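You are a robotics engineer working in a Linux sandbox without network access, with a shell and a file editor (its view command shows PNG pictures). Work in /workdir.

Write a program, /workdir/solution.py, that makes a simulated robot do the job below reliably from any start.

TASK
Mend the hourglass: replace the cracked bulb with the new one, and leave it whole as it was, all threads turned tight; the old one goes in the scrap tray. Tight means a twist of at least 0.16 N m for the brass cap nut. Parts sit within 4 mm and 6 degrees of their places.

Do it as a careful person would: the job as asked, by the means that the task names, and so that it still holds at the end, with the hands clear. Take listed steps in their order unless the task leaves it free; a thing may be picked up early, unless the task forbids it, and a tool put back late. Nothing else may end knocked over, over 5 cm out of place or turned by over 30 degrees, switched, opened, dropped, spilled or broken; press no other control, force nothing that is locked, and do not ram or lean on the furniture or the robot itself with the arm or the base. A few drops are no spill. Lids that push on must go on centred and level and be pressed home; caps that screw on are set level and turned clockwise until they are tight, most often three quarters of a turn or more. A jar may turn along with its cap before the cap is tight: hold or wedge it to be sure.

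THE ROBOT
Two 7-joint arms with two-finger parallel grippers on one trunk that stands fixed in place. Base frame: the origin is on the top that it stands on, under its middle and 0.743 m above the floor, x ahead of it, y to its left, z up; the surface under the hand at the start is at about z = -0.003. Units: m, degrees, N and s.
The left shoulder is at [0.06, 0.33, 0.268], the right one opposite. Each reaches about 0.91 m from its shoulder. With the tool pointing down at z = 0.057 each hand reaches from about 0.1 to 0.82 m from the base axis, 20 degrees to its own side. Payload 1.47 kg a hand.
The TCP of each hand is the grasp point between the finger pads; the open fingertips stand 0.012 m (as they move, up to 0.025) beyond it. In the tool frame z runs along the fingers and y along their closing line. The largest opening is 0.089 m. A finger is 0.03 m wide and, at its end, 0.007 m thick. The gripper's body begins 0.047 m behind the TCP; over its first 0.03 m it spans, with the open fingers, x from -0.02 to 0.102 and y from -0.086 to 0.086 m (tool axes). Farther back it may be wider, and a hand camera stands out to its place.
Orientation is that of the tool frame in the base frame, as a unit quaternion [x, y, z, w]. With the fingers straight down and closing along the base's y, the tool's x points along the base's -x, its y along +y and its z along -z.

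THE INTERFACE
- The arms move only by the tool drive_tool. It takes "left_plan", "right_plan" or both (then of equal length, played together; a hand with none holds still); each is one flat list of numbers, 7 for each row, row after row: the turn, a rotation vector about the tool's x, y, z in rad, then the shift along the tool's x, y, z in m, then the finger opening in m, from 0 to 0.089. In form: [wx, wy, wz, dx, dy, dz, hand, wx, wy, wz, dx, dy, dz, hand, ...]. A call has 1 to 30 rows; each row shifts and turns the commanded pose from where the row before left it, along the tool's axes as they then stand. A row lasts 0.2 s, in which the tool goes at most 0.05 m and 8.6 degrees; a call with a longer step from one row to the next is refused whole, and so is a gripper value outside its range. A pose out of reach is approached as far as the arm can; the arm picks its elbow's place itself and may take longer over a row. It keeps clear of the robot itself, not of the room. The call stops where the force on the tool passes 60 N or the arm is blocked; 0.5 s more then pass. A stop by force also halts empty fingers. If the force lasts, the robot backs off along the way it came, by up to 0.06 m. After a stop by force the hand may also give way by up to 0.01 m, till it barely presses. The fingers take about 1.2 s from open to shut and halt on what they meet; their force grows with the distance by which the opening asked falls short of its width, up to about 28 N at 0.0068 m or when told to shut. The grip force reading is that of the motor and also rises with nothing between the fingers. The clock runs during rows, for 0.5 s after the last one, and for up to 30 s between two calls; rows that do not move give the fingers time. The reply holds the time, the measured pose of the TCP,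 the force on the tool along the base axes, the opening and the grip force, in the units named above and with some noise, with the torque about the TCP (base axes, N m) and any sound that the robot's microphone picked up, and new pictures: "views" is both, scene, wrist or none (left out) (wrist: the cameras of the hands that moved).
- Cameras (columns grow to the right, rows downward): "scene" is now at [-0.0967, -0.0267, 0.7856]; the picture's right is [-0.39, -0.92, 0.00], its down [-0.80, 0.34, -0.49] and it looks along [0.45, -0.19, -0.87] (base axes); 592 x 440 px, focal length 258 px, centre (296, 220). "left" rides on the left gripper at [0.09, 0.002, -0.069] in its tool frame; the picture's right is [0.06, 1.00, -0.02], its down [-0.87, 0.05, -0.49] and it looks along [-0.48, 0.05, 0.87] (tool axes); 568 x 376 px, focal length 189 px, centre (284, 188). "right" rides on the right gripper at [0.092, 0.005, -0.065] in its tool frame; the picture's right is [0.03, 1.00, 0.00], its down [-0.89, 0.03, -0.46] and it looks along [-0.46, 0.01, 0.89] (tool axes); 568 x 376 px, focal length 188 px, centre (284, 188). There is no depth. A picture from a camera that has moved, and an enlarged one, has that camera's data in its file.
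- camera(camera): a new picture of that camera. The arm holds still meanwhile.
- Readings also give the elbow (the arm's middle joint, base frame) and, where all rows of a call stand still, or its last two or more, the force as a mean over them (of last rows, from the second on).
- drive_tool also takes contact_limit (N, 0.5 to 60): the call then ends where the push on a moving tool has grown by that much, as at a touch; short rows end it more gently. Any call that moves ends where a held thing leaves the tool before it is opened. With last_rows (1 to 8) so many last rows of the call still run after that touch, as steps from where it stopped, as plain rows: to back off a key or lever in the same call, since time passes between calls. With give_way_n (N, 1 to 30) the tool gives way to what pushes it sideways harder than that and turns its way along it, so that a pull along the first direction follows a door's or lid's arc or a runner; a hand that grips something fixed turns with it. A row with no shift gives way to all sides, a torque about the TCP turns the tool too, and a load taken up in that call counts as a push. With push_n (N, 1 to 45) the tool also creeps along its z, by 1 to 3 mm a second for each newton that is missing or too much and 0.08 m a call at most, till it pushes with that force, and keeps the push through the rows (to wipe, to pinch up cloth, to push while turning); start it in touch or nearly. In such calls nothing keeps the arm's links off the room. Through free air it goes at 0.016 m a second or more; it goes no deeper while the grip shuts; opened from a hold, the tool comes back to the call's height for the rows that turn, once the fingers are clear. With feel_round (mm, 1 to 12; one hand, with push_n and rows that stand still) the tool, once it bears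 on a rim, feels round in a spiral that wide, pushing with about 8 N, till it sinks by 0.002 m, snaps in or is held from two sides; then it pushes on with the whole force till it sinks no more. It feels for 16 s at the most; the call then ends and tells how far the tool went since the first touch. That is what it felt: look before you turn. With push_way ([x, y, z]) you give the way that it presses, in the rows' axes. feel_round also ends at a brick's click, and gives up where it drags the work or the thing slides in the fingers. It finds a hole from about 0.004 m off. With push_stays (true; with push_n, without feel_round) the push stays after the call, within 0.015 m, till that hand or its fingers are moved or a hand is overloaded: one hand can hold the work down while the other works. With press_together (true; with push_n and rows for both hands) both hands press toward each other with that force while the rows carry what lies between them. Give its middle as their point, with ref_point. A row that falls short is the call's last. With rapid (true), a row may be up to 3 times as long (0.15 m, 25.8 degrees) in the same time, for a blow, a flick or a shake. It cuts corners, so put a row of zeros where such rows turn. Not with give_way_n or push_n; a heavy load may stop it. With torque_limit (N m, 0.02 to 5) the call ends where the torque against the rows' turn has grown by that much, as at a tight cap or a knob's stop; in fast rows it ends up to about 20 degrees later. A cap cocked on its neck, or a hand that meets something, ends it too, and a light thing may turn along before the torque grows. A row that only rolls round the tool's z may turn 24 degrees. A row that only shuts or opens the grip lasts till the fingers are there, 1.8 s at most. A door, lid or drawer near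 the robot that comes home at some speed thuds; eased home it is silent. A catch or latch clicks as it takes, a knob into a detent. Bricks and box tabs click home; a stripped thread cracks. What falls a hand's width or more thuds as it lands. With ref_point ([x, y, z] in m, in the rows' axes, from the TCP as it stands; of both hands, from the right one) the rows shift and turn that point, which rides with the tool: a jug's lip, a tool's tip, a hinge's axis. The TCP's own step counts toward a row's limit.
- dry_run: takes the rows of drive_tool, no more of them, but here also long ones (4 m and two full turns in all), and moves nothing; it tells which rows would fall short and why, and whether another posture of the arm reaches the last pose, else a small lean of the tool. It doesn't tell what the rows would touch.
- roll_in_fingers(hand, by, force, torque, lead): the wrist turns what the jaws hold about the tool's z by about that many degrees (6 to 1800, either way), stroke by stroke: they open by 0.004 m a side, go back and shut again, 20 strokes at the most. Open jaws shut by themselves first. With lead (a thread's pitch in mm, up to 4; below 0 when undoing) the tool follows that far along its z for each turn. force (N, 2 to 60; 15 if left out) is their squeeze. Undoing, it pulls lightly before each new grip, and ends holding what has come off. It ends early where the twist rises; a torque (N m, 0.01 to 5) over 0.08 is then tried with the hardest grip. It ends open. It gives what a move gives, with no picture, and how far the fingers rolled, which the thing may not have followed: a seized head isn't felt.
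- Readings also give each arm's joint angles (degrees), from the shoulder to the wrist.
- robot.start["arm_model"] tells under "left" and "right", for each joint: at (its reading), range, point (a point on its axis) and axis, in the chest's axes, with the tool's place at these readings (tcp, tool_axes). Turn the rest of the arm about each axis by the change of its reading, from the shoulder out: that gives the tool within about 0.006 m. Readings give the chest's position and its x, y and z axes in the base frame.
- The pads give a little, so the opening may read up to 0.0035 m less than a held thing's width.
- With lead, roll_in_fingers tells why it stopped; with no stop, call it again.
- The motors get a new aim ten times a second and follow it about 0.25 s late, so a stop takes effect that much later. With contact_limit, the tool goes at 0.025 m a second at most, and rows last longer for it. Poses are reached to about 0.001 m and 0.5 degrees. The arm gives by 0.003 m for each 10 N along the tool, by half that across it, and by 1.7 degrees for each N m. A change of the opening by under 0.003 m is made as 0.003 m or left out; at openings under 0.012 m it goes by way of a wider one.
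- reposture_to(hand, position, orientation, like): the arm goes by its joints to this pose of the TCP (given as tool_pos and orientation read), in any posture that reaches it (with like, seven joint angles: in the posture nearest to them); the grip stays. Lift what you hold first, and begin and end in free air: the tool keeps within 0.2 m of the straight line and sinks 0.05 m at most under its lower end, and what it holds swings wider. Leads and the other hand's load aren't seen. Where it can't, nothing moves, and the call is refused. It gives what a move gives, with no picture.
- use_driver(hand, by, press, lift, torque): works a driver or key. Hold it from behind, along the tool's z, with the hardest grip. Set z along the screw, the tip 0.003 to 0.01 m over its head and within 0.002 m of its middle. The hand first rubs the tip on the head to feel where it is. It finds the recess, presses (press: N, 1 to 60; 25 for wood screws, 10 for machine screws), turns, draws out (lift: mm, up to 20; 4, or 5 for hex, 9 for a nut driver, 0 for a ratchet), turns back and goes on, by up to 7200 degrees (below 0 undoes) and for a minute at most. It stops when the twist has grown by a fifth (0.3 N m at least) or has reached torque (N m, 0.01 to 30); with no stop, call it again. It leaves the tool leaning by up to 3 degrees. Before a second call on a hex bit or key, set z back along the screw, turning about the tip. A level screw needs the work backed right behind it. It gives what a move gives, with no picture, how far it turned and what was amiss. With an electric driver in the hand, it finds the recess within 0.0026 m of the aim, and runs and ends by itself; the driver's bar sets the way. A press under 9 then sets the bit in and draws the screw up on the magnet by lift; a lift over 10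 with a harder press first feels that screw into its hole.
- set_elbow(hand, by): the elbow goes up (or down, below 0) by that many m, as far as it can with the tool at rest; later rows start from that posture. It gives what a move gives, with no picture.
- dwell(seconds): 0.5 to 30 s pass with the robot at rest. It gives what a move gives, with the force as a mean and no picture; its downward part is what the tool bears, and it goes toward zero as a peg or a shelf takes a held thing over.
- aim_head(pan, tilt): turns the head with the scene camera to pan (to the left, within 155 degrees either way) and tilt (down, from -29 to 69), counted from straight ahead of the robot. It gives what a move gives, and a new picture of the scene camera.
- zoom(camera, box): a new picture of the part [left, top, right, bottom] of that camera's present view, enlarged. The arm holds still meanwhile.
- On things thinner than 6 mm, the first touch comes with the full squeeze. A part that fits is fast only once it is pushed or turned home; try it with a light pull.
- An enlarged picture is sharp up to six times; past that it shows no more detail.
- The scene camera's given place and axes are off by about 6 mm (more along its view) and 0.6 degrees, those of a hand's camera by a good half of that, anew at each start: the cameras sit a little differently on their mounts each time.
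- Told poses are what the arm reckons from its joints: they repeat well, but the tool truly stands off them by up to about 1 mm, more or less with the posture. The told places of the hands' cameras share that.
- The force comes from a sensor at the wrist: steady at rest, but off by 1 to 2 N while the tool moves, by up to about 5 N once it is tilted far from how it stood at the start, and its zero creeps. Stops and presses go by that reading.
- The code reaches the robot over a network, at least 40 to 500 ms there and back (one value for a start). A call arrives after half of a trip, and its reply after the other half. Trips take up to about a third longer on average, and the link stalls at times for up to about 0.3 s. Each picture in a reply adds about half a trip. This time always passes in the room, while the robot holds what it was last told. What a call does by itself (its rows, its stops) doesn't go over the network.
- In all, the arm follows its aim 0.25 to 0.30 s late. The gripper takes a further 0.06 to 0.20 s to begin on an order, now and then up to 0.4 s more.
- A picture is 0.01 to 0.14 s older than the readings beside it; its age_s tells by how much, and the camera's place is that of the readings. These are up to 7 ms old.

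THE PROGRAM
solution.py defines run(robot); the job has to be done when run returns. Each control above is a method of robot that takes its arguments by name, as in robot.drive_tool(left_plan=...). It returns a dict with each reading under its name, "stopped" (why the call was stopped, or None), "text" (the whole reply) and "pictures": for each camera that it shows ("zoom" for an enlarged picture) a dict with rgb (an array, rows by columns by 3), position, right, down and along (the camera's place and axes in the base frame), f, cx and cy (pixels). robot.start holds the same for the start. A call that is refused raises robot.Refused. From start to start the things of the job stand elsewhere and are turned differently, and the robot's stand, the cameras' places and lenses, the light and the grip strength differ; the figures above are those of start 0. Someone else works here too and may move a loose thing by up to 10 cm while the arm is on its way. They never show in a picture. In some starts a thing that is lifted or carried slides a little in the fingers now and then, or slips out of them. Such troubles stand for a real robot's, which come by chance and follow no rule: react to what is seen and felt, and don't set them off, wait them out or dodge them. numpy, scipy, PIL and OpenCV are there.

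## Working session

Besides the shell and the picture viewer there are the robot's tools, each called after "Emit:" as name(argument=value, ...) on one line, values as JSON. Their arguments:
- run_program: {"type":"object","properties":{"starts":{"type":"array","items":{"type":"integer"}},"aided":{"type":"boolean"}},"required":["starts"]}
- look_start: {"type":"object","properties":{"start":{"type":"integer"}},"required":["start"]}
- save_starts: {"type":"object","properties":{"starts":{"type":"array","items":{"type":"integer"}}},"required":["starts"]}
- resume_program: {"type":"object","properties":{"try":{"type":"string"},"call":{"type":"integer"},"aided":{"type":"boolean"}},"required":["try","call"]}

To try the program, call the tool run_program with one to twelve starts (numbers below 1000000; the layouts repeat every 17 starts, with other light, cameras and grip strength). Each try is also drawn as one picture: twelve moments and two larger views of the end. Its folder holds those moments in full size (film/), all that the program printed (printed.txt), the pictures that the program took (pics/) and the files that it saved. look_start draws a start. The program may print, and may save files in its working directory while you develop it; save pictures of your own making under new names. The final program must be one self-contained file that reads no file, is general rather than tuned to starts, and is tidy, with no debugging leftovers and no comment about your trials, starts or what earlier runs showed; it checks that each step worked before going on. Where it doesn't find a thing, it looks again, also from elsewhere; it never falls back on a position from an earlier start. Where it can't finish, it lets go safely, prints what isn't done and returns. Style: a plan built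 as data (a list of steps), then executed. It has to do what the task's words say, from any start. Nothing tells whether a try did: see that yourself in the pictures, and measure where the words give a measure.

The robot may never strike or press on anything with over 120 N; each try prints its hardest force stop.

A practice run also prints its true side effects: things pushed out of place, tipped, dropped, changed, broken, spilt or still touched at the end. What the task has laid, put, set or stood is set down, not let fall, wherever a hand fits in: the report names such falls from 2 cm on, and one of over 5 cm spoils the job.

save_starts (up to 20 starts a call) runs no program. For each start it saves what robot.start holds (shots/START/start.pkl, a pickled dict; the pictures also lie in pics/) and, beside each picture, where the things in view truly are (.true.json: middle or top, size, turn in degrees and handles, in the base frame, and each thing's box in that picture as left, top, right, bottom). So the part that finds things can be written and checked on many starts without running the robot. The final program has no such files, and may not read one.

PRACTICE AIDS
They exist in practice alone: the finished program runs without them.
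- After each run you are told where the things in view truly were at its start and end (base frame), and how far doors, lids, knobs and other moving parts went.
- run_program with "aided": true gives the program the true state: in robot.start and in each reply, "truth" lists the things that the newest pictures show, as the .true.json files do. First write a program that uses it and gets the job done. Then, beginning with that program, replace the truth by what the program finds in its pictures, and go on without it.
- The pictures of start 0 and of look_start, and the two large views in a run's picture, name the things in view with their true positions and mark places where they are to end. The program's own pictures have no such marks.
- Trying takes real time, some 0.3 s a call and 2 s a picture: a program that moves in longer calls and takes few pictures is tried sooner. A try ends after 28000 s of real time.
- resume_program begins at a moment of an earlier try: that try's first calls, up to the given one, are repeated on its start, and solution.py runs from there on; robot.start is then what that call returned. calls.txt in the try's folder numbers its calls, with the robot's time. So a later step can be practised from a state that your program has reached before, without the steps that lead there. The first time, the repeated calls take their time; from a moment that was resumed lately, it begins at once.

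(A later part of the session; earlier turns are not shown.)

View /workdir/v/scenes_a.png

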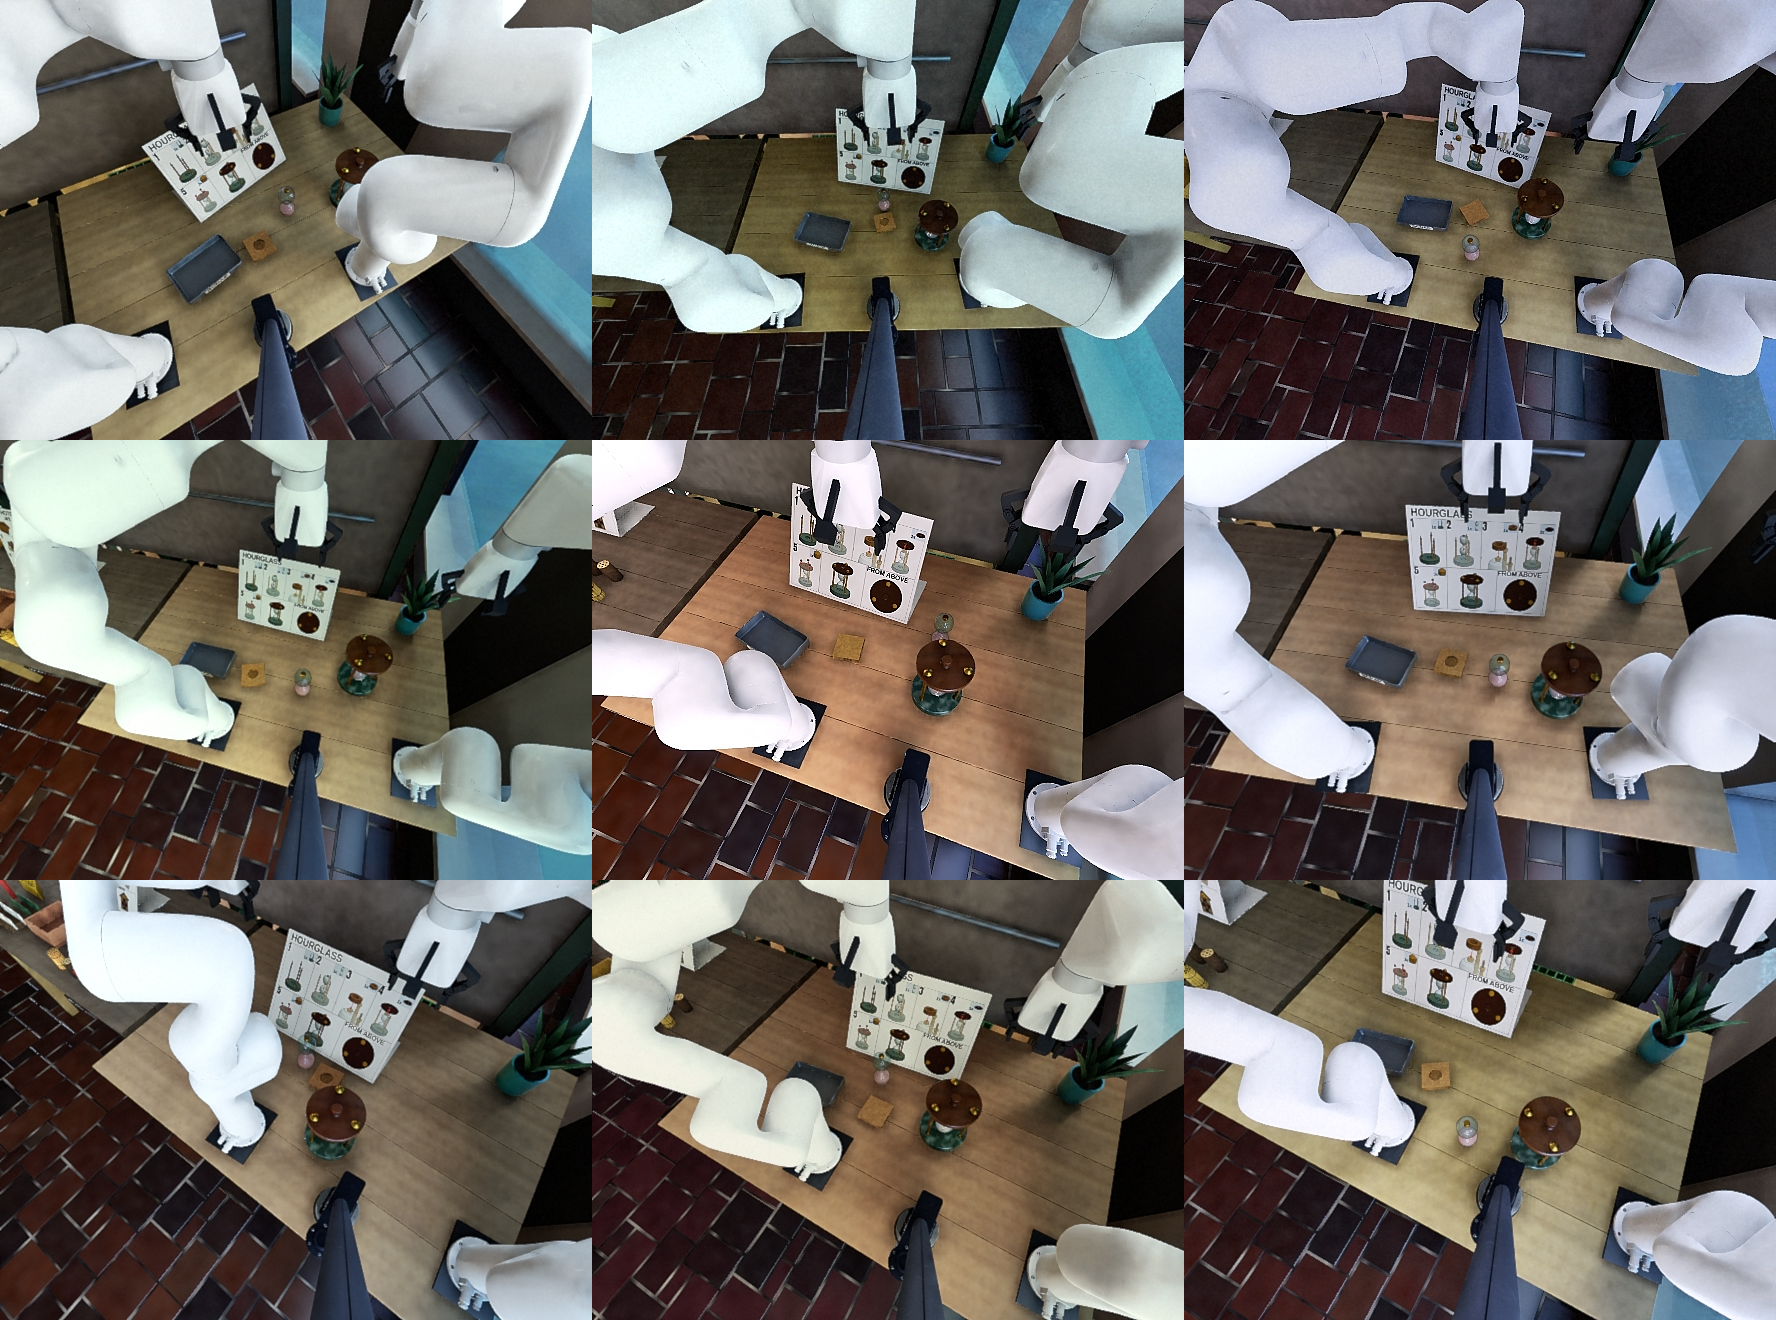

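View /workdir/v/scenes_b.png

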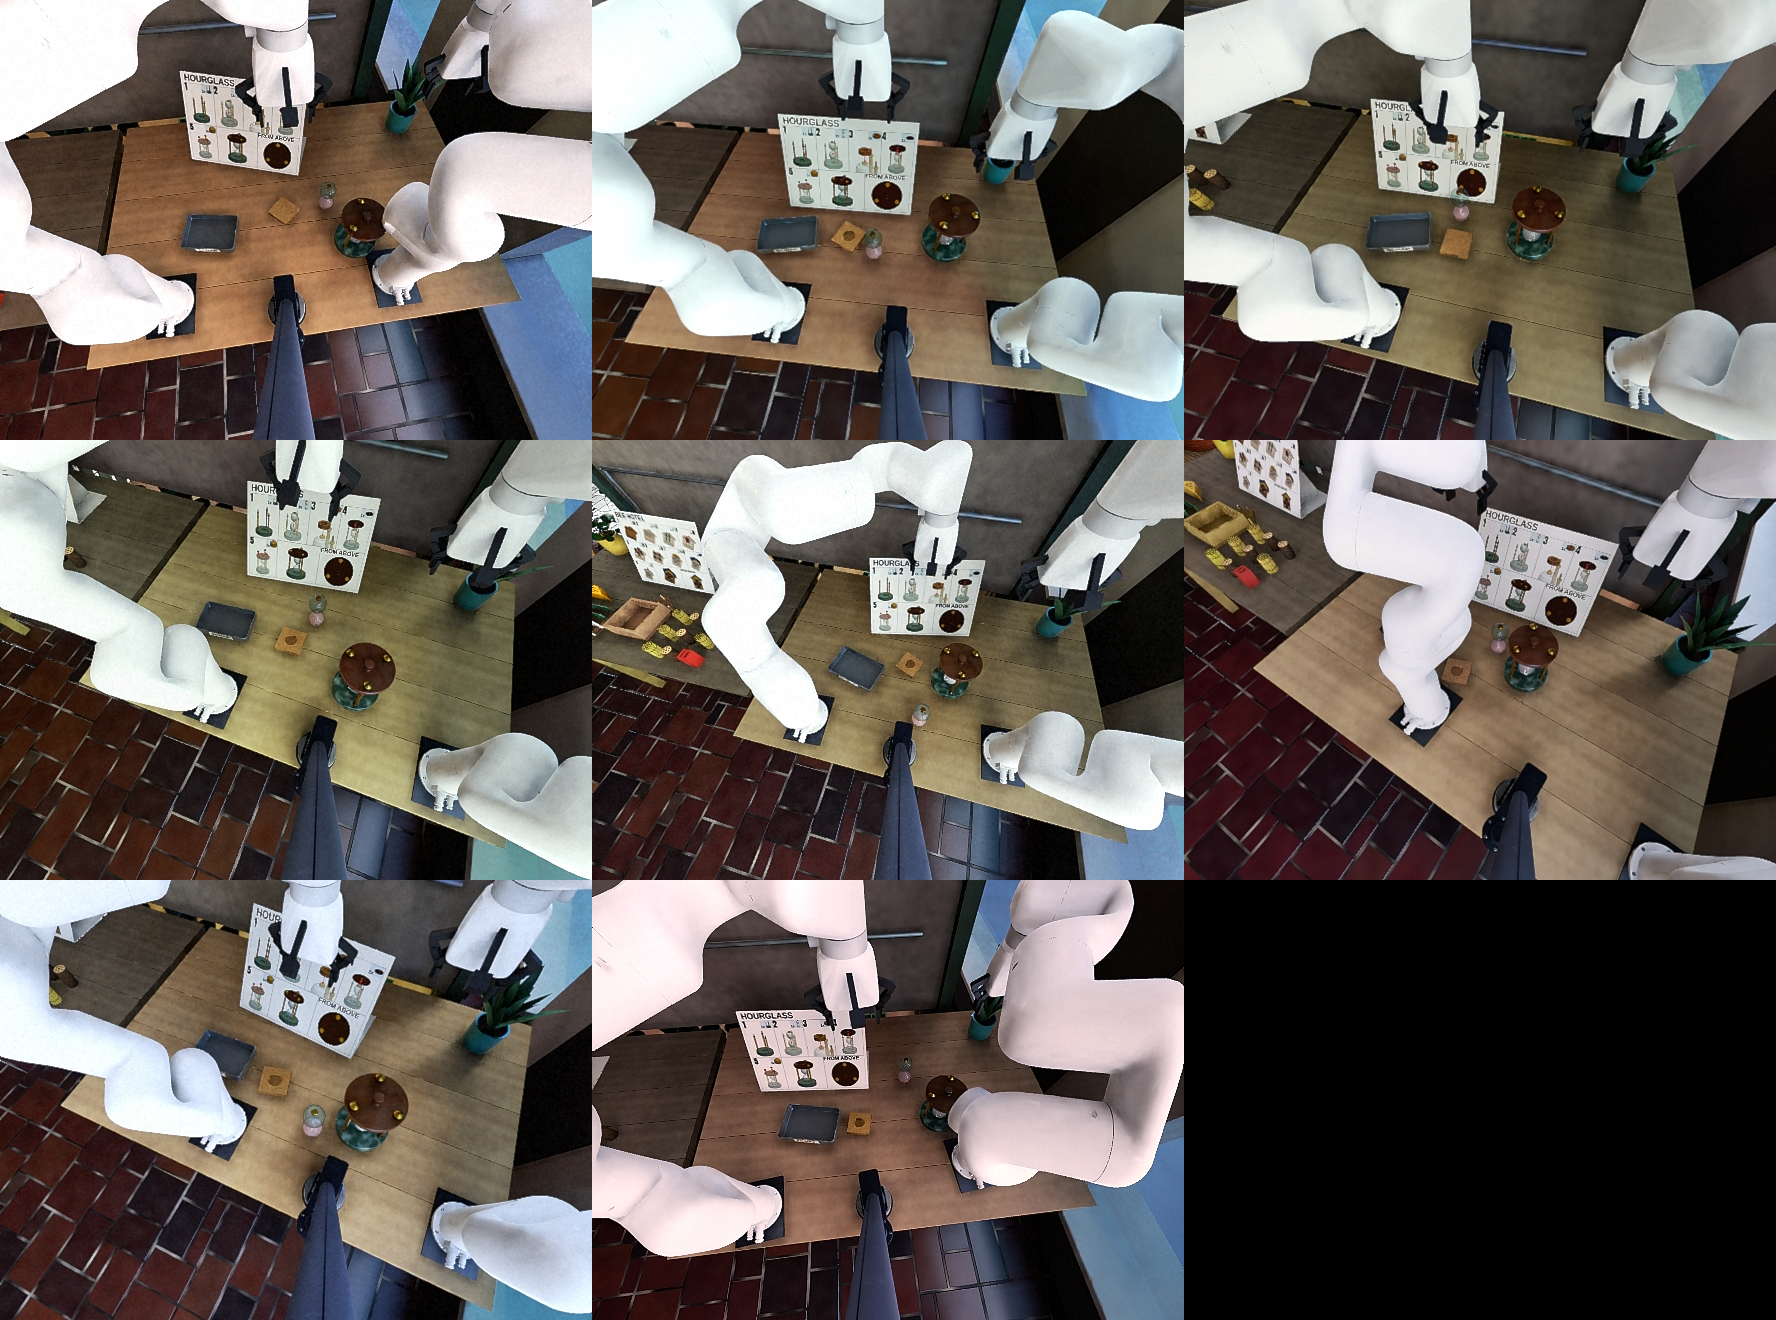

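```bash
cd /workdir; cat > solution.py <<'E'
import numpy as np
def run(robot):
    print(robot.start.get('truth'))
    print([m for m in dir(robot) if not m.startswith('_')])
    for box in ([180,105,330,220],[185,125,260,180],[255,125,330,180],[185,165,260,220],[255,165,330,220],[300,185,410,268],[230,210,305,266],[150,200,240,266]):
        r=robot.zoom(camera='scene',box=box)
        print(r['text'], {k:(v if k!='rgb' else v.shape) for k,v in r['pictures']['zoom'].items()})
E
```

```text
(no output)
```

Emit:
run_program(starts=[10], aided=true)

```text
start 10: the program ran to its end; ended at 1 s after 8 calls; force stops 0; side effects: none; picture: runs/002_start10/film.png
truly, at the start (base frame, m): hourglass stand middle [0.321, -0.139, 0.09], turned -66.0 degrees; new bulb middle [0.258, 0.085, 0.068], turned 100.0 degrees; walnut top plate middle [0.321, -0.139, 0.182], turned -66.0 degrees; brass cap nut middle [0.371, -0.117, 0.187], turned -66.0 degrees; brass cap nut middle [0.276, -0.107, 0.187], turned -66.0 degrees; brass cap nut middle [0.315, -0.194, 0.187], turned -66.0 degrees; cracked bulb middle [0.321, -0.139, 0.089], turned -66.0 degrees; scrap top [0.297, 0.377, 0.0], turned -80.0 degrees; leaflet middle [0.519, 0.193, 0.133], turned -90.0 degrees; cork rest middle [0.31, 0.176, 0.004], turned -116.0 degrees
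truly, at the end (base frame, m): hourglass stand middle [0.321, -0.139, 0.09], turned -66.0 degrees; new bulb middle [0.258, 0.085, 0.068], turned 100.0 degrees; walnut top plate middle [0.321, -0.139, 0.182], turned -66.0 degrees; brass cap nut middle [0.371, -0.117, 0.187], turned -66.0 degrees; brass cap nut middle [0.276, -0.107, 0.187], turned -66.0 degrees; brass cap nut middle [0.315, -0.194, 0.187], turned -66.0 degrees; cracked bulb middle [0.321, -0.139, 0.089], turned -66.0 degrees; scrap top [0.297, 0.377, 0.0], turned -80.0 degrees; leaflet middle [0.519, 0.193, 0.133], turned -90.0 degrees; cork rest middle [0.31, 0.176, 0.004], turned -116.0 degrees
 'foot_top_z': [-0.004, 0.013]}]
['Refused', 'start']
3.83 times; it has an f, cx and cy of its own {'position': array([-0.0894,  0.0067,  0.7879]), 'right': array([ 0.0953, -0.9954,  0.    ]), 'down': array([-0.852 , -0.0816, -0.5171]), 'along': array([ 0.5147,  0.0493, -0.8559]), 'f': 1014.6, 'cx': 452.9, 'cy': 440.0, 'age_s': 0.053, 'rgb': (440, 592, 3)}
7.89 times; it has an f, cx and cy of its own {'position': array([-0.0894,  0.0067,  0.7879]), 'right': array([ 0.0953, -0.9955,  0.    ]), 'down': array([-0.852 , -0.0815, -0.5171]), 'along': array([ 0.5147,  0.0493, -0.8559]), 'f': 2093.2, 'cx': 876.2, 'cy': 752.8, 'age_s': 0.027, 'rgb': (440, 592, 3)}
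7.89 times; it has an f, cx and cy of its own {'position': array([-0.0894,  0.0067,  0.7879]), 'right': array([ 0.0953, -0.9955,  0.    ]), 'down': array([-0.852 , -0.0815, -0.5171]), 'along': array([ 0.5147,  0.0493, -0.8559]), 'f': 2093.2, 'cx': 323.6, 'cy': 752.8, 'age_s': 0.034, 'rgb': (440, 592, 3)}
7.89 times; it has an f, cx and cy of its own {'position': array([-0.0894,  0.0067,  0.7879]), 'right': array([ 0.0953, -0.9955,  0.    ]), 'down': array([-0.852 , -0.0816, -0.5171]), 'along': array([ 0.5147,  0.0493, -0.8559]), 'f': 2093.2, 'cx': 876.2, 'cy': 437.1, 'age_s': 0.04, 'rgb': (440, 592, 3)}
7.89 times; it has an f, cx and cy of its own {'position': array([-0.0894,  0.0067,  0.7879]), 'right': array([ 0.0953, -0.9955,  0.    ]), 'down': array([-0.852 , -0.0816, -0.5171]), 'along': array([ 0.5147,  0.0493, -0.8559]), 'f': 2093.2, 'cx': 323.6, 'cy': 437.1, 'age_s': 0.037, 'rgb': (440, 592, 3)}
5.30 times; it has an f, cx and cy of its own {'position': array([-0.0894,  0.0067,  0.7879]), 'right': array([ 0.0953, -0.9955,  0.    ]), 'down': array([-0.852 , -0.0816, -0.5171]), 'along': array([ 0.5147,  0.0493, -0.8559]), 'f': 1405.8, 'cx': -16.8, 'cy': 185.5, 'age_s': 0.044, 'rgb': (440, 592, 3)}
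7.86 times; it has an f, cx and cy of its own {'position': array([-0.0894,  0.0067,  0.7879]), 'right': array([ 0.0953, -0.9955,  0.    ]), 'down': array([-0.852 , -0.0816, -0.5171]), 'along': array([ 0.5147,  0.0493, -0.8559]), 'f': 2083.6, 'cx': 519.9, 'cy': 78.6, 'age_s': 0.051, 'rgb': (440, 592, 3)}
6.58 times; it has an f, cx and cy of its own {'position': array([-0.0894,  0.0067,  0.7879]), 'right': array([ 0.0953, -0.9954,  0.    ]), 'down': array([-0.852 , -0.0816, -0.5171]), 'along': array([ 0.5147,  0.0493, -0.8559]), 'f': 1744.3, 'cx': 960.4, 'cy': 134.5, 'age_s': 0.048, 'rgb': (440, 592, 3)}
```

```bash
cd /workdir; ls -R runs/002_start10; cat runs/002_start10/calls.txt; cat > mont.py <<'E'
import sys
from PIL import Image, ImageDraw
def mont(out, files, cols=3, scale=1.0):
    ims=[Image.open(f).convert('RGB') for f in files]
    if scale!=1: ims=[i.resize((int(i.width*scale),int(i.height*scale)),Image.LANCZOS) for i in ims]
    w=max(i.width for i in ims);h=max(i.height for i in ims)
    rows=(len(ims)+cols-1)//cols
    W=Image.new('RGB',(w*min(cols,len(ims)),h*rows))
    for k,(i,f) in enumerate(zip(ims,files)):
        W.paste(i,((k%cols)*w,(k//cols)*h))
        ImageDraw.Draw(W).text(((k%cols)*w+3,(k//cols)*h+3),'/'.join(f.split('/')[-3::2]),fill=(255,255,0))
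    W.save(out)
if __name__=='__main__':
    mont(sys.argv[1],sys.argv[4:],int(sys.argv[2]),float(sys.argv[3]))
E
python3 mont.py v/m.png 3 1 runs/002_start10/pics/*zoom*.png
```

```text
runs/002_start10:
calls.txt
film
film.png
pics
printed.txt
solution.py

runs/002_start10/film:
00_0s.png
01_0s.png
02_0s.png
03_0s.png
04_0s.png
05_0s.png
06_1s.png
07_1s.png
08_1s.png
09_1s.png
10_1s.png
11_1s.png

runs/002_start10/pics:
000_left.json
000_left.png
000_right.json
000_right.png
000_scene.json
000_scene.png
001_zoom.json
001_zoom.png
002_zoom.json
002_zoom.png
003_zoom.json
003_zoom.png
004_zoom.json
004_zoom.png
005_zoom.json
005_zoom.png
006_zoom.json
006_zoom.png
007_zoom.json
007_zoom.png
008_zoom.json
008_zoom.png
1 0.1 s zoom
2 0.2 s zoom
3 0.3 s zoom
4 0.5 s zoom
5 0.6 s zoom
6 0.8 s zoom
7 0.9 s zoom
8 1.0 s zoom
```

View /workdir/v/m.png

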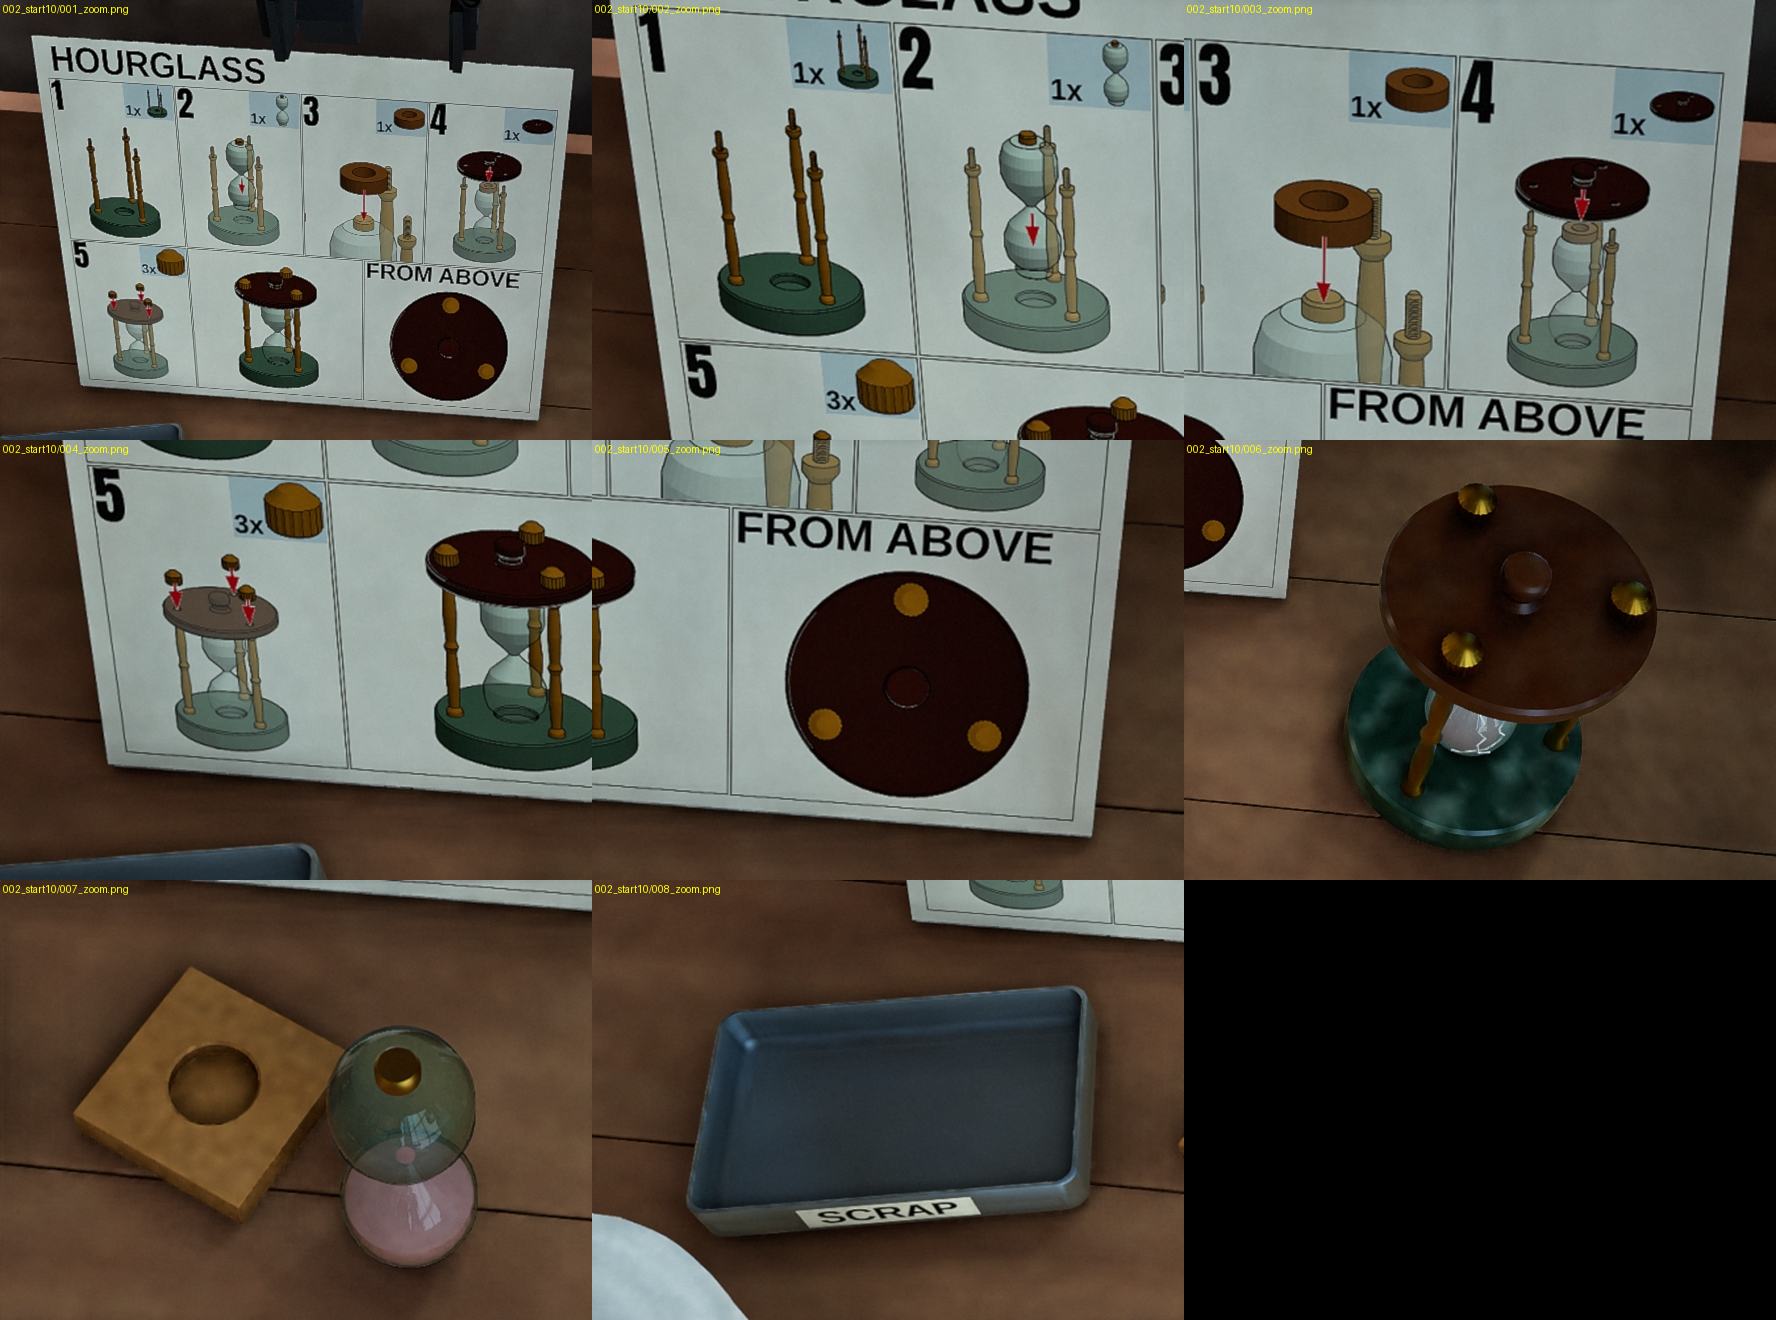

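Emit:
save_starts(starts=[17,18,19,20,21,22,23,24,25,26,27,28,29,30,31,32,33,34,51,38])

```text
shots/17: start.pkl, pics/000_scene.true.json, pics/000_right.true.json, pics/000_left.true.json
shots/18: start.pkl, pics/000_scene.true.json, pics/000_right.true.json, pics/000_left.true.json
shots/19: start.pkl, pics/000_scene.true.json, pics/000_right.true.json, pics/000_left.true.json
shots/20: start.pkl, pics/000_scene.true.json, pics/000_right.true.json, pics/000_left.true.json
shots/21: start.pkl, 
shots/22: start.pkl, pics/000_scene.true.json, pics/000_right.true.json, pics/000_left.true.json
shots/23: start.pkl, pics/000_scene.true.json, pics/000_right.true.json, pics/000_left.true.json
shots/24: start.pkl, pics/000_scene.true.json, pics/000_right.true.json, pics/000_left.true.json
shots/25: start.pkl, pics/000_scene.true.json, pics/000_right.true.json, pics/000_left.true.json
shots/26: start.pkl, pics/000_scene.true.json, pics/000_right.true.json, pics/000_left.true.json
shots/27: start.pkl, pics/000_scene.true.json, pics/000_right.true.json, pics/000_left.true.json
shots/28: start.pkl, pics/000_scene.true.json, pics/000_right.true.json, pics/000_left.true.json
shots/29: start.pkl, pics/000_scene.true.json, pics/000_right.true.json, pics/000_left.true.json
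shots/30: start.pkl, pics/000_scene.true.json, pics/000_right.true.json, pics/000_left.true.json
shots/31: start.pkl, pics/000_scene.true.json, pics/000_right.true.json, pics/000_left.true.json
shots/32: start.pkl, pics/000_scene.true.json, pics/000_right.true.json, pics/000_left.true.json
shots/33: start.pkl, pics/000_scene.true.json, pics/000_right.true.json, pics/000_left.true.json
shots/34: start.pkl, pics/000_scene.true.json, pics/000_right.true.json, pics/000_left.true.json
shots/51: start.pkl, pics/000_scene.true.json, pics/000_right.true.json, pics/000_left.true.json
shots/38: start.pkl, 
```

```bash
cd /workdir; cat > lay.py <<'E'
import json,glob,pickle,os
ss=sorted(int(s) for s in os.listdir('shots'))
for s in sorted(ss,key=lambda s:(s%17,s)):
    seen={}
    for f in glob.glob(f'shots/{s}/pics/*.true.json'):
        for t in json.load(open(f))['things']:
            seen[t['name']]=t
    g=lambda n:(seen[n].get('centre',seen[n].get('top'))[:2],seen[n]['yaw'],seen[n].get('tilt')) if n in seen else None
    print(s%17,s,'H',g('hourglass stand'),seen.get('hourglass stand',{}).get('size',[0])[0],'B',g('new bulb'),'T',g('scrap'),'C',g('cork rest'),[n for n in seen if n not in('hourglass stand','new bulb','scrap','cork rest','leaflet','scrap tray','brass cap nut','cracked bulb','walnut top plate','aloe plant')])
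E
python3 lay.py
```

```text
0 0 H ([0.311, -0.408], -111.0, 0) 0.139 B ([0.336, -0.179], 14.0, 0) T ([0.243, 0.127], -71.0, None) C ([0.252, -0.048], -81.0, 0) []
0 17 H ([0.311, -0.408], -111.0, 0) 0.139 B ([0.336, -0.179], 14.0, 0) T ([0.243, 0.127], -71.0, None) C ([0.252, -0.048], -81.0, 0) []
0 34 H ([0.311, -0.408], -111.0, 0) 0.139 B ([0.336, -0.179], 14.0, 0) T ([0.243, 0.127], -71.0, None) C ([0.252, -0.048], -81.0, 0) []
0 51 H ([0.311, -0.408], -111.0, 0) 0.139 B ([0.336, -0.179], 14.0, 0) T ([0.243, 0.127], -71.0, None) C ([0.252, -0.048], -81.0, 0) []
1 1 H ([0.237, -0.2], -133.0, 0) 0.126 B ([0.378, -0.035], -2.0, 0) T ([0.288, 0.203], -109.0, None) C ([0.308, -0.03], -81.0, 0) []
1 18 H ([0.237, -0.2], -133.0, 0) 0.126 B ([0.38, -0.034], -1.0, 0) T ([0.288, 0.203], -109.0, None) C ([0.304, -0.031], -87.0, 0) []
2 2 H ([0.323, -0.112], -99.0, 0) 0.141 B ([0.167, 0.083], -36.0, 0) T ([0.303, 0.28], -91.0, None) C ([0.333, 0.101], -52.0, 180) []
2 19 H ([0.323, -0.112], -99.0, 0) 0.141 B ([0.167, 0.083], -36.0, 0) T ([0.303, 0.28], -91.0, None) C None []
3 3 H ([0.332, -0.125], -64.0, 0) 0.147 B ([0.234, 0.064], -127.0, 0) T ([0.269, 0.446], -91.0, None) C None []
3 20 H ([0.332, -0.125], -64.0, 0) 0.147 B ([0.234, 0.064], -127.0, 0) T ([0.269, 0.446], -91.0, None) C ([0.253, 0.259], -71.0, 0) []
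4 4 H None 0 B None T None C None []
4 21 H None 0 B None T None C None []
4 38 H None 0 B None T None C None []
5 5 H ([0.227, -0.201], -92.0, 0) 0.137 B ([0.264, -0.041], -114.0, 0) T ([0.314, 0.29], -109.0, None) C ([0.319, 0.092], -102.0, 0) []
5 22 H ([0.227, -0.201], -92.0, 0) 0.137 B ([0.264, -0.041], -114.0, 0) T ([0.314, 0.29], -109.0, None) C ([0.319, 0.092], -102.0, 0) []
6 6 H ([0.162, 0.108], -69.0, 0) 0.138 B ([0.328, 0.286], 122.0, 0) T ([0.28, 0.475], -90.0, None) C ([0.313, 0.204], -88.0, 0) []
6 23 H ([0.162, 0.108], -69.0, 0) 0.138 B ([0.328, 0.286], 122.0, 0) T ([0.28, 0.475], -90.0, None) C None []
7 7 H ([0.288, 0.044], -69.0, 0) 0.139 B ([0.358, 0.288], 169.0, 0) T ([0.238, 0.472], -85.0, None) C ([0.247, 0.248], 89.0, 180) []
7 24 H ([0.288, 0.044], -69.0, 0) 0.139 B ([0.358, 0.288], 169.0, 0) T ([0.238, 0.472], -85.0, None) C ([0.247, 0.248], 89.0, 180) []
8 8 H ([0.159, -0.041], -125.0, 0) 0.132 B ([0.103, 0.127], -158.0, 0) T ([0.237, 0.463], -82.0, None) C ([0.235, 0.285], -62.0, 0) []
8 25 H ([0.159, -0.041], -125.0, 0) 0.132 B ([0.103, 0.127], -158.0, 0) T ([0.237, 0.463], -82.0, None) C ([0.235, 0.285], -62.0, 0) []
9 9 H ([0.188, -0.239], -87.0, 0) 0.129 B ([0.323, -0.168], -95.0, 0) T ([0.264, 0.217], -99.0, None) C ([0.319, -0.025], -134.0, 180) []
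9 26 H ([0.188, -0.239], -87.0, 0) 0.129 B ([0.323, -0.168], -95.0, 0) T ([0.264, 0.217], -99.0, None) C ([0.319, -0.025], -134.0, 180) []
10 10 H ([0.321, -0.139], -66.0, 0) 0.145 B ([0.258, 0.085], 100.0, 0) T ([0.297, 0.377], -80.0, None) C ([0.31, 0.176], -116.0, 0) []
10 27 H ([0.321, -0.139], -66.0, 0) 0.145 B ([0.258, 0.085], 100.0, 0) T ([0.297, 0.377], -80.0, None) C ([0.31, 0.176], -116.0, 0) []
11 11 H ([0.359, -0.049], -79.0, 0) 0.14 B ([0.4, 0.176], 154.0, 0) T ([0.301, 0.346], -75.0, None) C ([0.301, 0.167], -92.0, 180) []
11 28 H ([0.359, -0.049], -79.0, 0) 0.14 B ([0.4, 0.176], 154.0, 0) T ([0.301, 0.346], -75.0, None) C ([0.301, 0.167], -92.0, 180) []
12 12 H ([0.21, -0.053], -139.0, 0) 0.136 B ([0.395, 0.128], -61.0, 0) T ([0.292, 0.404], -84.0, None) C ([0.298, 0.18], -90.0, 0) []
12 29 H ([0.21, -0.053], -139.0, 0) 0.136 B ([0.395, 0.128], -61.0, 0) T ([0.292, 0.404], -84.0, None) C ([0.298, 0.18], -91.0, 0) []
13 13 H ([0.282, -0.145], -146.0, 0) 0.136 B ([0.115, -0.048], 4.0, 0) T ([0.267, 0.211], -108.0, None) C ([0.323, 0.012], -117.0, 0) []
13 30 H ([0.282, -0.145], -146.0, 0) 0.136 B ([0.115, -0.049], 4.0, 0) T ([0.267, 0.211], -108.0, None) C ([0.323, 0.012], -117.0, 0) []
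14 14 H ([0.316, 0.166], -58.0, 0) 0.129 B ([0.336, 0.278], -79.0, 0) T None C None []
14 31 H ([0.316, 0.166], -58.0, 0) 0.129 B ([0.336, 0.278], -79.0, 0) T ([0.204, 0.521], -100.0, None) C None []
15 15 H ([0.213, -0.026], -77.0, 0) 0.145 B ([0.145, 0.095], -67.0, 0) T ([0.249, 0.442], -88.0, None) C ([0.238, 0.256], -75.0, 0) []
15 32 H ([0.213, -0.026], -77.0, 0) 0.145 B ([0.145, 0.095], -67.0, 0) T ([0.249, 0.442], -88.0, None) C None []
16 16 H ([0.235, -0.276], -119.0, 0) 0.13 B ([0.41, -0.196], 150.0, 0) T ([0.293, 0.162], -108.0, None) C ([0.264, 0.001], -107.0, 0) []
16 33 H ([0.235, -0.276], -119.0, 0) 0.13 B ([0.41, -0.196], 150.0, 0) T ([0.293, 0.162], -108.0, None) C ([0.264, 0.001], -107.0, 0) []
```

```bash
cd /workdir; mkdir -p dev; cat > dev/base0.py <<'E'
import numpy as np, pickle, time
from scipy.spatial.transform import Rotation as Rot
DOWN=np.diag([-1.,1.,-1.])
def Rz(d): return Rot.from_euler('z',d,degrees=True).as_matrix()
def Ry(d): return Rot.from_euler('y',d,degrees=True).as_matrix()
def Rx(d): return Rot.from_euler('x',d,degrees=True).as_matrix()
def project(c,P):
    d=np.asarray(P)-c['position']; z=d@c['along']
    return np.stack([c['cx']+c['f']*(d@c['right'])/z,c['cy']+c['f']*(d@c['down'])/z],-1)
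LOG=[]
class Arm:
    def __init__(s,robot,side):
        s.r=robot;s.side=side;s.last=robot.start;s.w=0.089
        c=robot.start['pictures'].get(side) or robot.camera(camera=side)['pictures'][side]
        s.cp=s.R.T@(c['position']-s.p); s.cR=s.R.T@np.array([c['right'],c['down'],c['along']]).T; s.f=c['f']
    @property
    def p(s): return np.array(s.last[s.side+'_tool_pos'])
    @property
    def R(s): return Rot.from_quat(s.last[s.side+'_orientation']).as_matrix()
    def g(s,k): return s.last.get(s.side+'_'+k)
    def show(s,tag=''):
        print(tag,'t',s.last['clock'],'p',s.p,'yaw %.1f'%np.degrees(np.arctan2(-s.R[1,0],-s.R[0,0])),'z',s.R[:2,2].round(4),'F',s.g('force'),'T',s.g('torque'),'w',s.g('width'),s.g('grip_force'),'q',s.g('joint angles'),'stop',s.last['stopped'],[l for l in s.last['text'].split('\n') if not l.startswith(('left_','right_','clock','chest','head'))])
    def call(s,name,**kw):
        s.last=getattr(s.r,name)(**kw); return s.last
    def rows(s,rows,**kw):
        return s.call('drive_tool',**{s.side+'_plan':[float(x) for r in rows for x in r]},**kw)
    def move(s,p=None,R=None,w=None,step=0.04,still=0,**kw):
        p=s.p if p is None else np.array(p,float); R=s.R if R is None else R
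        if w is not None: s.w=w
        p0,R0=s.p,s.R
        rv=Rot.from_matrix(R0.T@R).as_rotvec()
        n=int(max(1,np.ceil(np.linalg.norm(p-p0)/step),np.ceil(np.degrees(np.linalg.norm(rv))/8.4)))
        rows=[]
        for i in range(n):
            Ri=R0@Rot.from_rotvec(rv*i/n).as_matrix()
            rows.append([*(rv/n),*(Ri.T@(p-p0)/n),s.w])
        rows+=[[0]*6+[s.w]]*still
        for i in range(0,len(rows),30):
            s.rows(rows[i:i+30],**kw)
            if s.last['stopped']: break
        return s.last
    def grip(s,w):
        s.w=w; return s.rows([[0]*6+[w]]*3)
    def cam(s):
        A=s.R@s.cR
        return dict(position=s.p+s.R@s.cp,right=A[:,0],down=A[:,1],along=A[:,2],f=s.f,cx=284.,cy=188.)
    def snap(s,tag=''):
        r=s.r.camera(camera=s.side); c=dict(r['pictures'][s.side]); c.update(p=s.p,R=s.R,tag=tag,truth=r.get('truth'),w=s.g('width')); LOG.append(c); return c
    def zoom(s,P,rad,tag=''):
        c=s.cam(); P=np.array(P); uv=project(c,P); h=max(32,c['f']*rad/((P-c['position'])@c['along'])); h=min(h,187); w=h*568/376
        u=np.clip(uv[0],w,568-w); v=np.clip(uv[1],h,376-h)
        r=s.r.zoom(camera=s.side,box=[int(u-w),int(v-h),int(u+w),int(v+h)]); c=dict(r['pictures']['zoom']); c.update(p=s.p,R=s.R,tag=tag,truth=r.get('truth'),w=s.g('width')); LOG.append(c); return c
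def dump(): pickle.dump(LOG,open('log.pkl','wb'))
def T(robot,name): return [t for t in robot.start['truth'] if t['name']==name]
E
cat dev/base0.py - > solution.py <<'E'
def run(robot):
    a=Arm(robot,'right'); l=Arm(robot,'left')
    H=np.array(T(robot,'hourglass stand')[0]['centre']); B=np.array(T(robot,'new bulb')[0]['centre'])
    N=[np.array(t['centre']) for t in T(robot,'brass cap nut')]
    l.move([0.35,0.3,0.44]); l.show('l')
    # calibration views
    top=H+[0,0,0.09]
    for yaw,h,off in ((0,0.08,0),(0,0.16,0),(60,0.08,0),(120,0.08,0),(180,0.08,0),(0,0.08,0.06)):
        a.move(top+[off,0,h],Rz(-yaw)@DOWN); a.show('cal')
        a.snap('cal'); a.zoom(top,0.08,'calz')
        for n in N: a.zoom(n,0.015,'nut')
    a.move([0.2,-0.14,0.3],DOWN); 
    a.move([0.32,-0.29,0.3],Rz(90)@DOWN@Ry(0)); a.show()
    a.move([0.32,-0.29,0.2],Rz(90)@DOWN@Ry(-30)); a.show()
    a.move([0.32,-0.25,0.07],Rz(90)@DOWN@Ry(-30)); a.show()
    a.snap('side'); a.zoom(H,0.11,'side'); a.zoom(H+[0,0,0.08],0.04,'side');a.zoom(N[2],0.01,'side'); a.zoom(H+[0,0,0.03],0.04,'side'); a.zoom(H+[0,0,-0.05],0.05,'side')
    a.move([0.32,-0.29,0.3],Rz(90)@DOWN@Ry(0)); a.show()
    for w in (0.089,0.05,0.02,0):
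        a.grip(w); a.show(); a.snap('fing'); a.zoom(a.p+[0,0,-0.012],0.03,'fing')
    dump()
E
```

```text
(no output)
```

Emit:
run_program(starts=[10], aided=true)

```text
start 10: the program ran to its end; ended at 37 s after 60 calls; force stops 0; side effects: none; picture: runs/004_start10/film.png
truly, at the start (base frame, m): hourglass stand middle [0.321, -0.139, 0.09], turned -66.0 degrees; new bulb middle [0.258, 0.085, 0.068], turned 100.0 degrees; walnut top plate middle [0.321, -0.139, 0.182], turned -66.0 degrees; brass cap nut middle [0.371, -0.117, 0.187], turned -66.0 degrees; brass cap nut middle [0.276, -0.107, 0.187], turned -66.0 degrees; brass cap nut middle [0.315, -0.194, 0.187], turned -66.0 degrees; cracked bulb middle [0.321, -0.139, 0.089], turned -66.0 degrees; scrap top [0.297, 0.377, 0.0], turned -80.0 degrees; leaflet middle [0.519, 0.193, 0.133], turned -90.0 degrees; cork rest middle [0.31, 0.176, 0.004], turned -116.0 degrees
truly, at the end (base frame, m): hourglass stand middle [0.321, -0.139, 0.09], turned -66.0 degrees; new bulb middle [0.258, 0.085, 0.068], turned 100.0 degrees; walnut top plate middle [0.321, -0.139, 0.182], turned -66.0 degrees; brass cap nut middle [0.371, -0.117, 0.187], turned -66.0 degrees; brass cap nut middle [0.276, -0.107, 0.187], turned -66.0 degrees; brass cap nut middle [0.315, -0.194, 0.187], turned -66.0 degrees; cracked bulb middle [0.321, -0.139, 0.089], turned -66.0 degrees; scrap top [0.297, 0.377, 0.0], turned -80.0 degrees; aloe plant middle [0.636, -0.33, 0.143], turned -91.0 degrees; leaflet middle [0.519, 0.193, 0.133], turned -90.0 degrees; scrap tray middle [0.297, 0.377, 0.012], turned -80.0 degrees
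nts allow a turn about the tool's z of: [250.0, -230.0]"]
cal t 13.5 p [ 0.3215 -0.1396  0.2598] yaw 179.8 z [0.    0.004] F [0.2, 0.0, -0.1] T [0.01, 0.04, 0.01] w 0.0888 0.0 q [24.7, -30.5, 9.4, 139.6, 5.2, 70.6, 31.3] stop None ["right joints allow a turn about the tool's z of: [190.0, -290.0]"]
cal t 19.2 p [ 0.3811 -0.1379  0.2593] yaw 0.3 z [ 0.    -0.004] F [0.3, 0.0, -0.1] T [0.01, 0.05, 0.01] w 0.0888 0.0 q [-46.7, -48.3, 58.4, 128.4, 39.6, 83.8, 175.3] stop None ["right joints allow a turn about the tool's z of: [20.0, -360.0]"]
 t 24.3 p [ 0.3203 -0.2904  0.2996] yaw 90.0 z [-0.0028  0.0057] F [0.2, -0.2, -0.3] T [0.02, 0.01, 0.01] w 0.0888 0.1 q [-28.5, -49.0, 24.6, 140.4, 18.7, 86.3, 76.9] stop None ["right joints allow a turn about the tool's z of: [170.0, -360.0]"]
 t 25.7 p [ 0.3199 -0.2896  0.1998] yaw 90.2 z [-0.0021  0.4988] F [0.4, -0.3, 0.4] T [0.01, 0.04, 0.03] w 0.0888 0.1 q [-26.0, -37.7, 9.6, 156.3, 35.3, 75.3, 57.5] stop None ["right joints allow a turn about the tool's z of: [160.0, -320.0]"]
 t 27.1 p [ 0.3199 -0.2502  0.0697] yaw 89.9 z [0.0017 0.4985] F [0.4, -0.1, 0.2] T [-0.01, 0.05, 0.04] w 0.0888 0.1 q [-17.4, -18.3, 17.9, 166.4, 53.8, 45.9, 46.0] stop None ["right joints allow a turn about the tool's z of: [130.0, -230.0]"]
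 t 29.8 p [ 0.3202 -0.2902  0.3   ] yaw 89.7 z [ 0.0042 -0.0014] F [0.1, 0.4, -0.1] T [-0.05, 0.03, 0.02] w 0.0888 0.0 q [-26.0, -48.6, 23.3, 140.6, 17.3, 85.6, 78.8] stop None ["right joints allow a turn about the tool's z of: [170.0, -360.0]"]
 t 31.0 p [ 0.3203 -0.2901  0.3   ] yaw 89.8 z [ 0.0014 -0.0014] F [0.1, 0.0, 0.0] T [0.01, 0.01, 0.01] w 0.0888 0.0 q [-26.0, -48.5, 23.4, 140.5, 17.2, 85.7, 78.8] stop None ["right joints allow a turn about the tool's z of: [170.0, -360.0]"]
 t 33.0 p [ 0.3203 -0.2901  0.3   ] yaw 89.8 z [ 0.0014 -0.0014] F [0.3, 0.1, -0.3] T [-0.01, 0.04, 0.01] w 0.0499 0.1 q [-26.0, -48.5, 23.4, 140.5, 17.2, 85.7, 78.8] stop None ["right joints allow a turn about the tool's z of: [170.0, -360.0]"]
 t 35.1 p [ 0.3203 -0.2901  0.2999] yaw 89.8 z [ 0.0014 -0.0014] F [0.4, 0.0, -0.1] T [0.0, 0.06, 0.02] w 0.02 0.1 q [-26.0, -48.5, 23.4, 140.5, 17.2, 85.6, 78.8] stop None ["right joints allow a turn about the tool's z of: [170.0, -360.0]"]
 t 37.0 p [ 0.3203 -0.2901  0.2999] yaw 89.8 z [ 0.0014 -0.0014] F [0.3, 0.2, 0.0] T [-0.03, 0.05, 0.01] w 0.0 22.7 q [-26.0, -48.5, 23.4, 140.5, 17.2, 85.6, 78.8] stop None ["right joints allow a turn about the tool's z of: [170.0, -360.0]"]
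```

```bash
cd /workdir; ls runs/004_start10 runs/004_start10/pics | grep -v json | tr '\n' ' '; P=runs/004_start10/pics; F=($(ls $P/*.png)); python3 mont.py v/m.png 3 1 ${F[@]:33:6} ${F[@]:3:6}; python3 mont.py v/m2.png 4 0.8 ${F[@]:39:8}
```

```text
runs/004_start10: calls.txt film film.png log.pkl pics printed.txt solution.py  runs/004_start10/pics: 000_left.png 000_right.png 000_scene.png 003_right.png 004_zoom.png 005_zoom.png 006_zoom.png 007_zoom.png 009_right.png 010_zoom.png 012_zoom.png 013_zoom.png 014_zoom.png 016_right.png 017_zoom.png 018_zoom.png 019_zoom.png 020_zoom.png 023_right.png 024_zoom.png 025_zoom.png 026_zoom.png 027_zoom.png 029_right.png 030_zoom.png 031_zoom.png 032_zoom.png 033_zoom.png 036_right.png 037_zoom.png 038_zoom.png 039_zoom.png 040_zoom.png 046_right.png 047_zoom.png 048_zoom.png 049_zoom.png 050_zoom.png 051_zoom.png 055_right.png 056_zoom.png 058_right.png 059_zoom.png 062_right.png 063_zoom.png 065_right.png 066_zoom.png 
```

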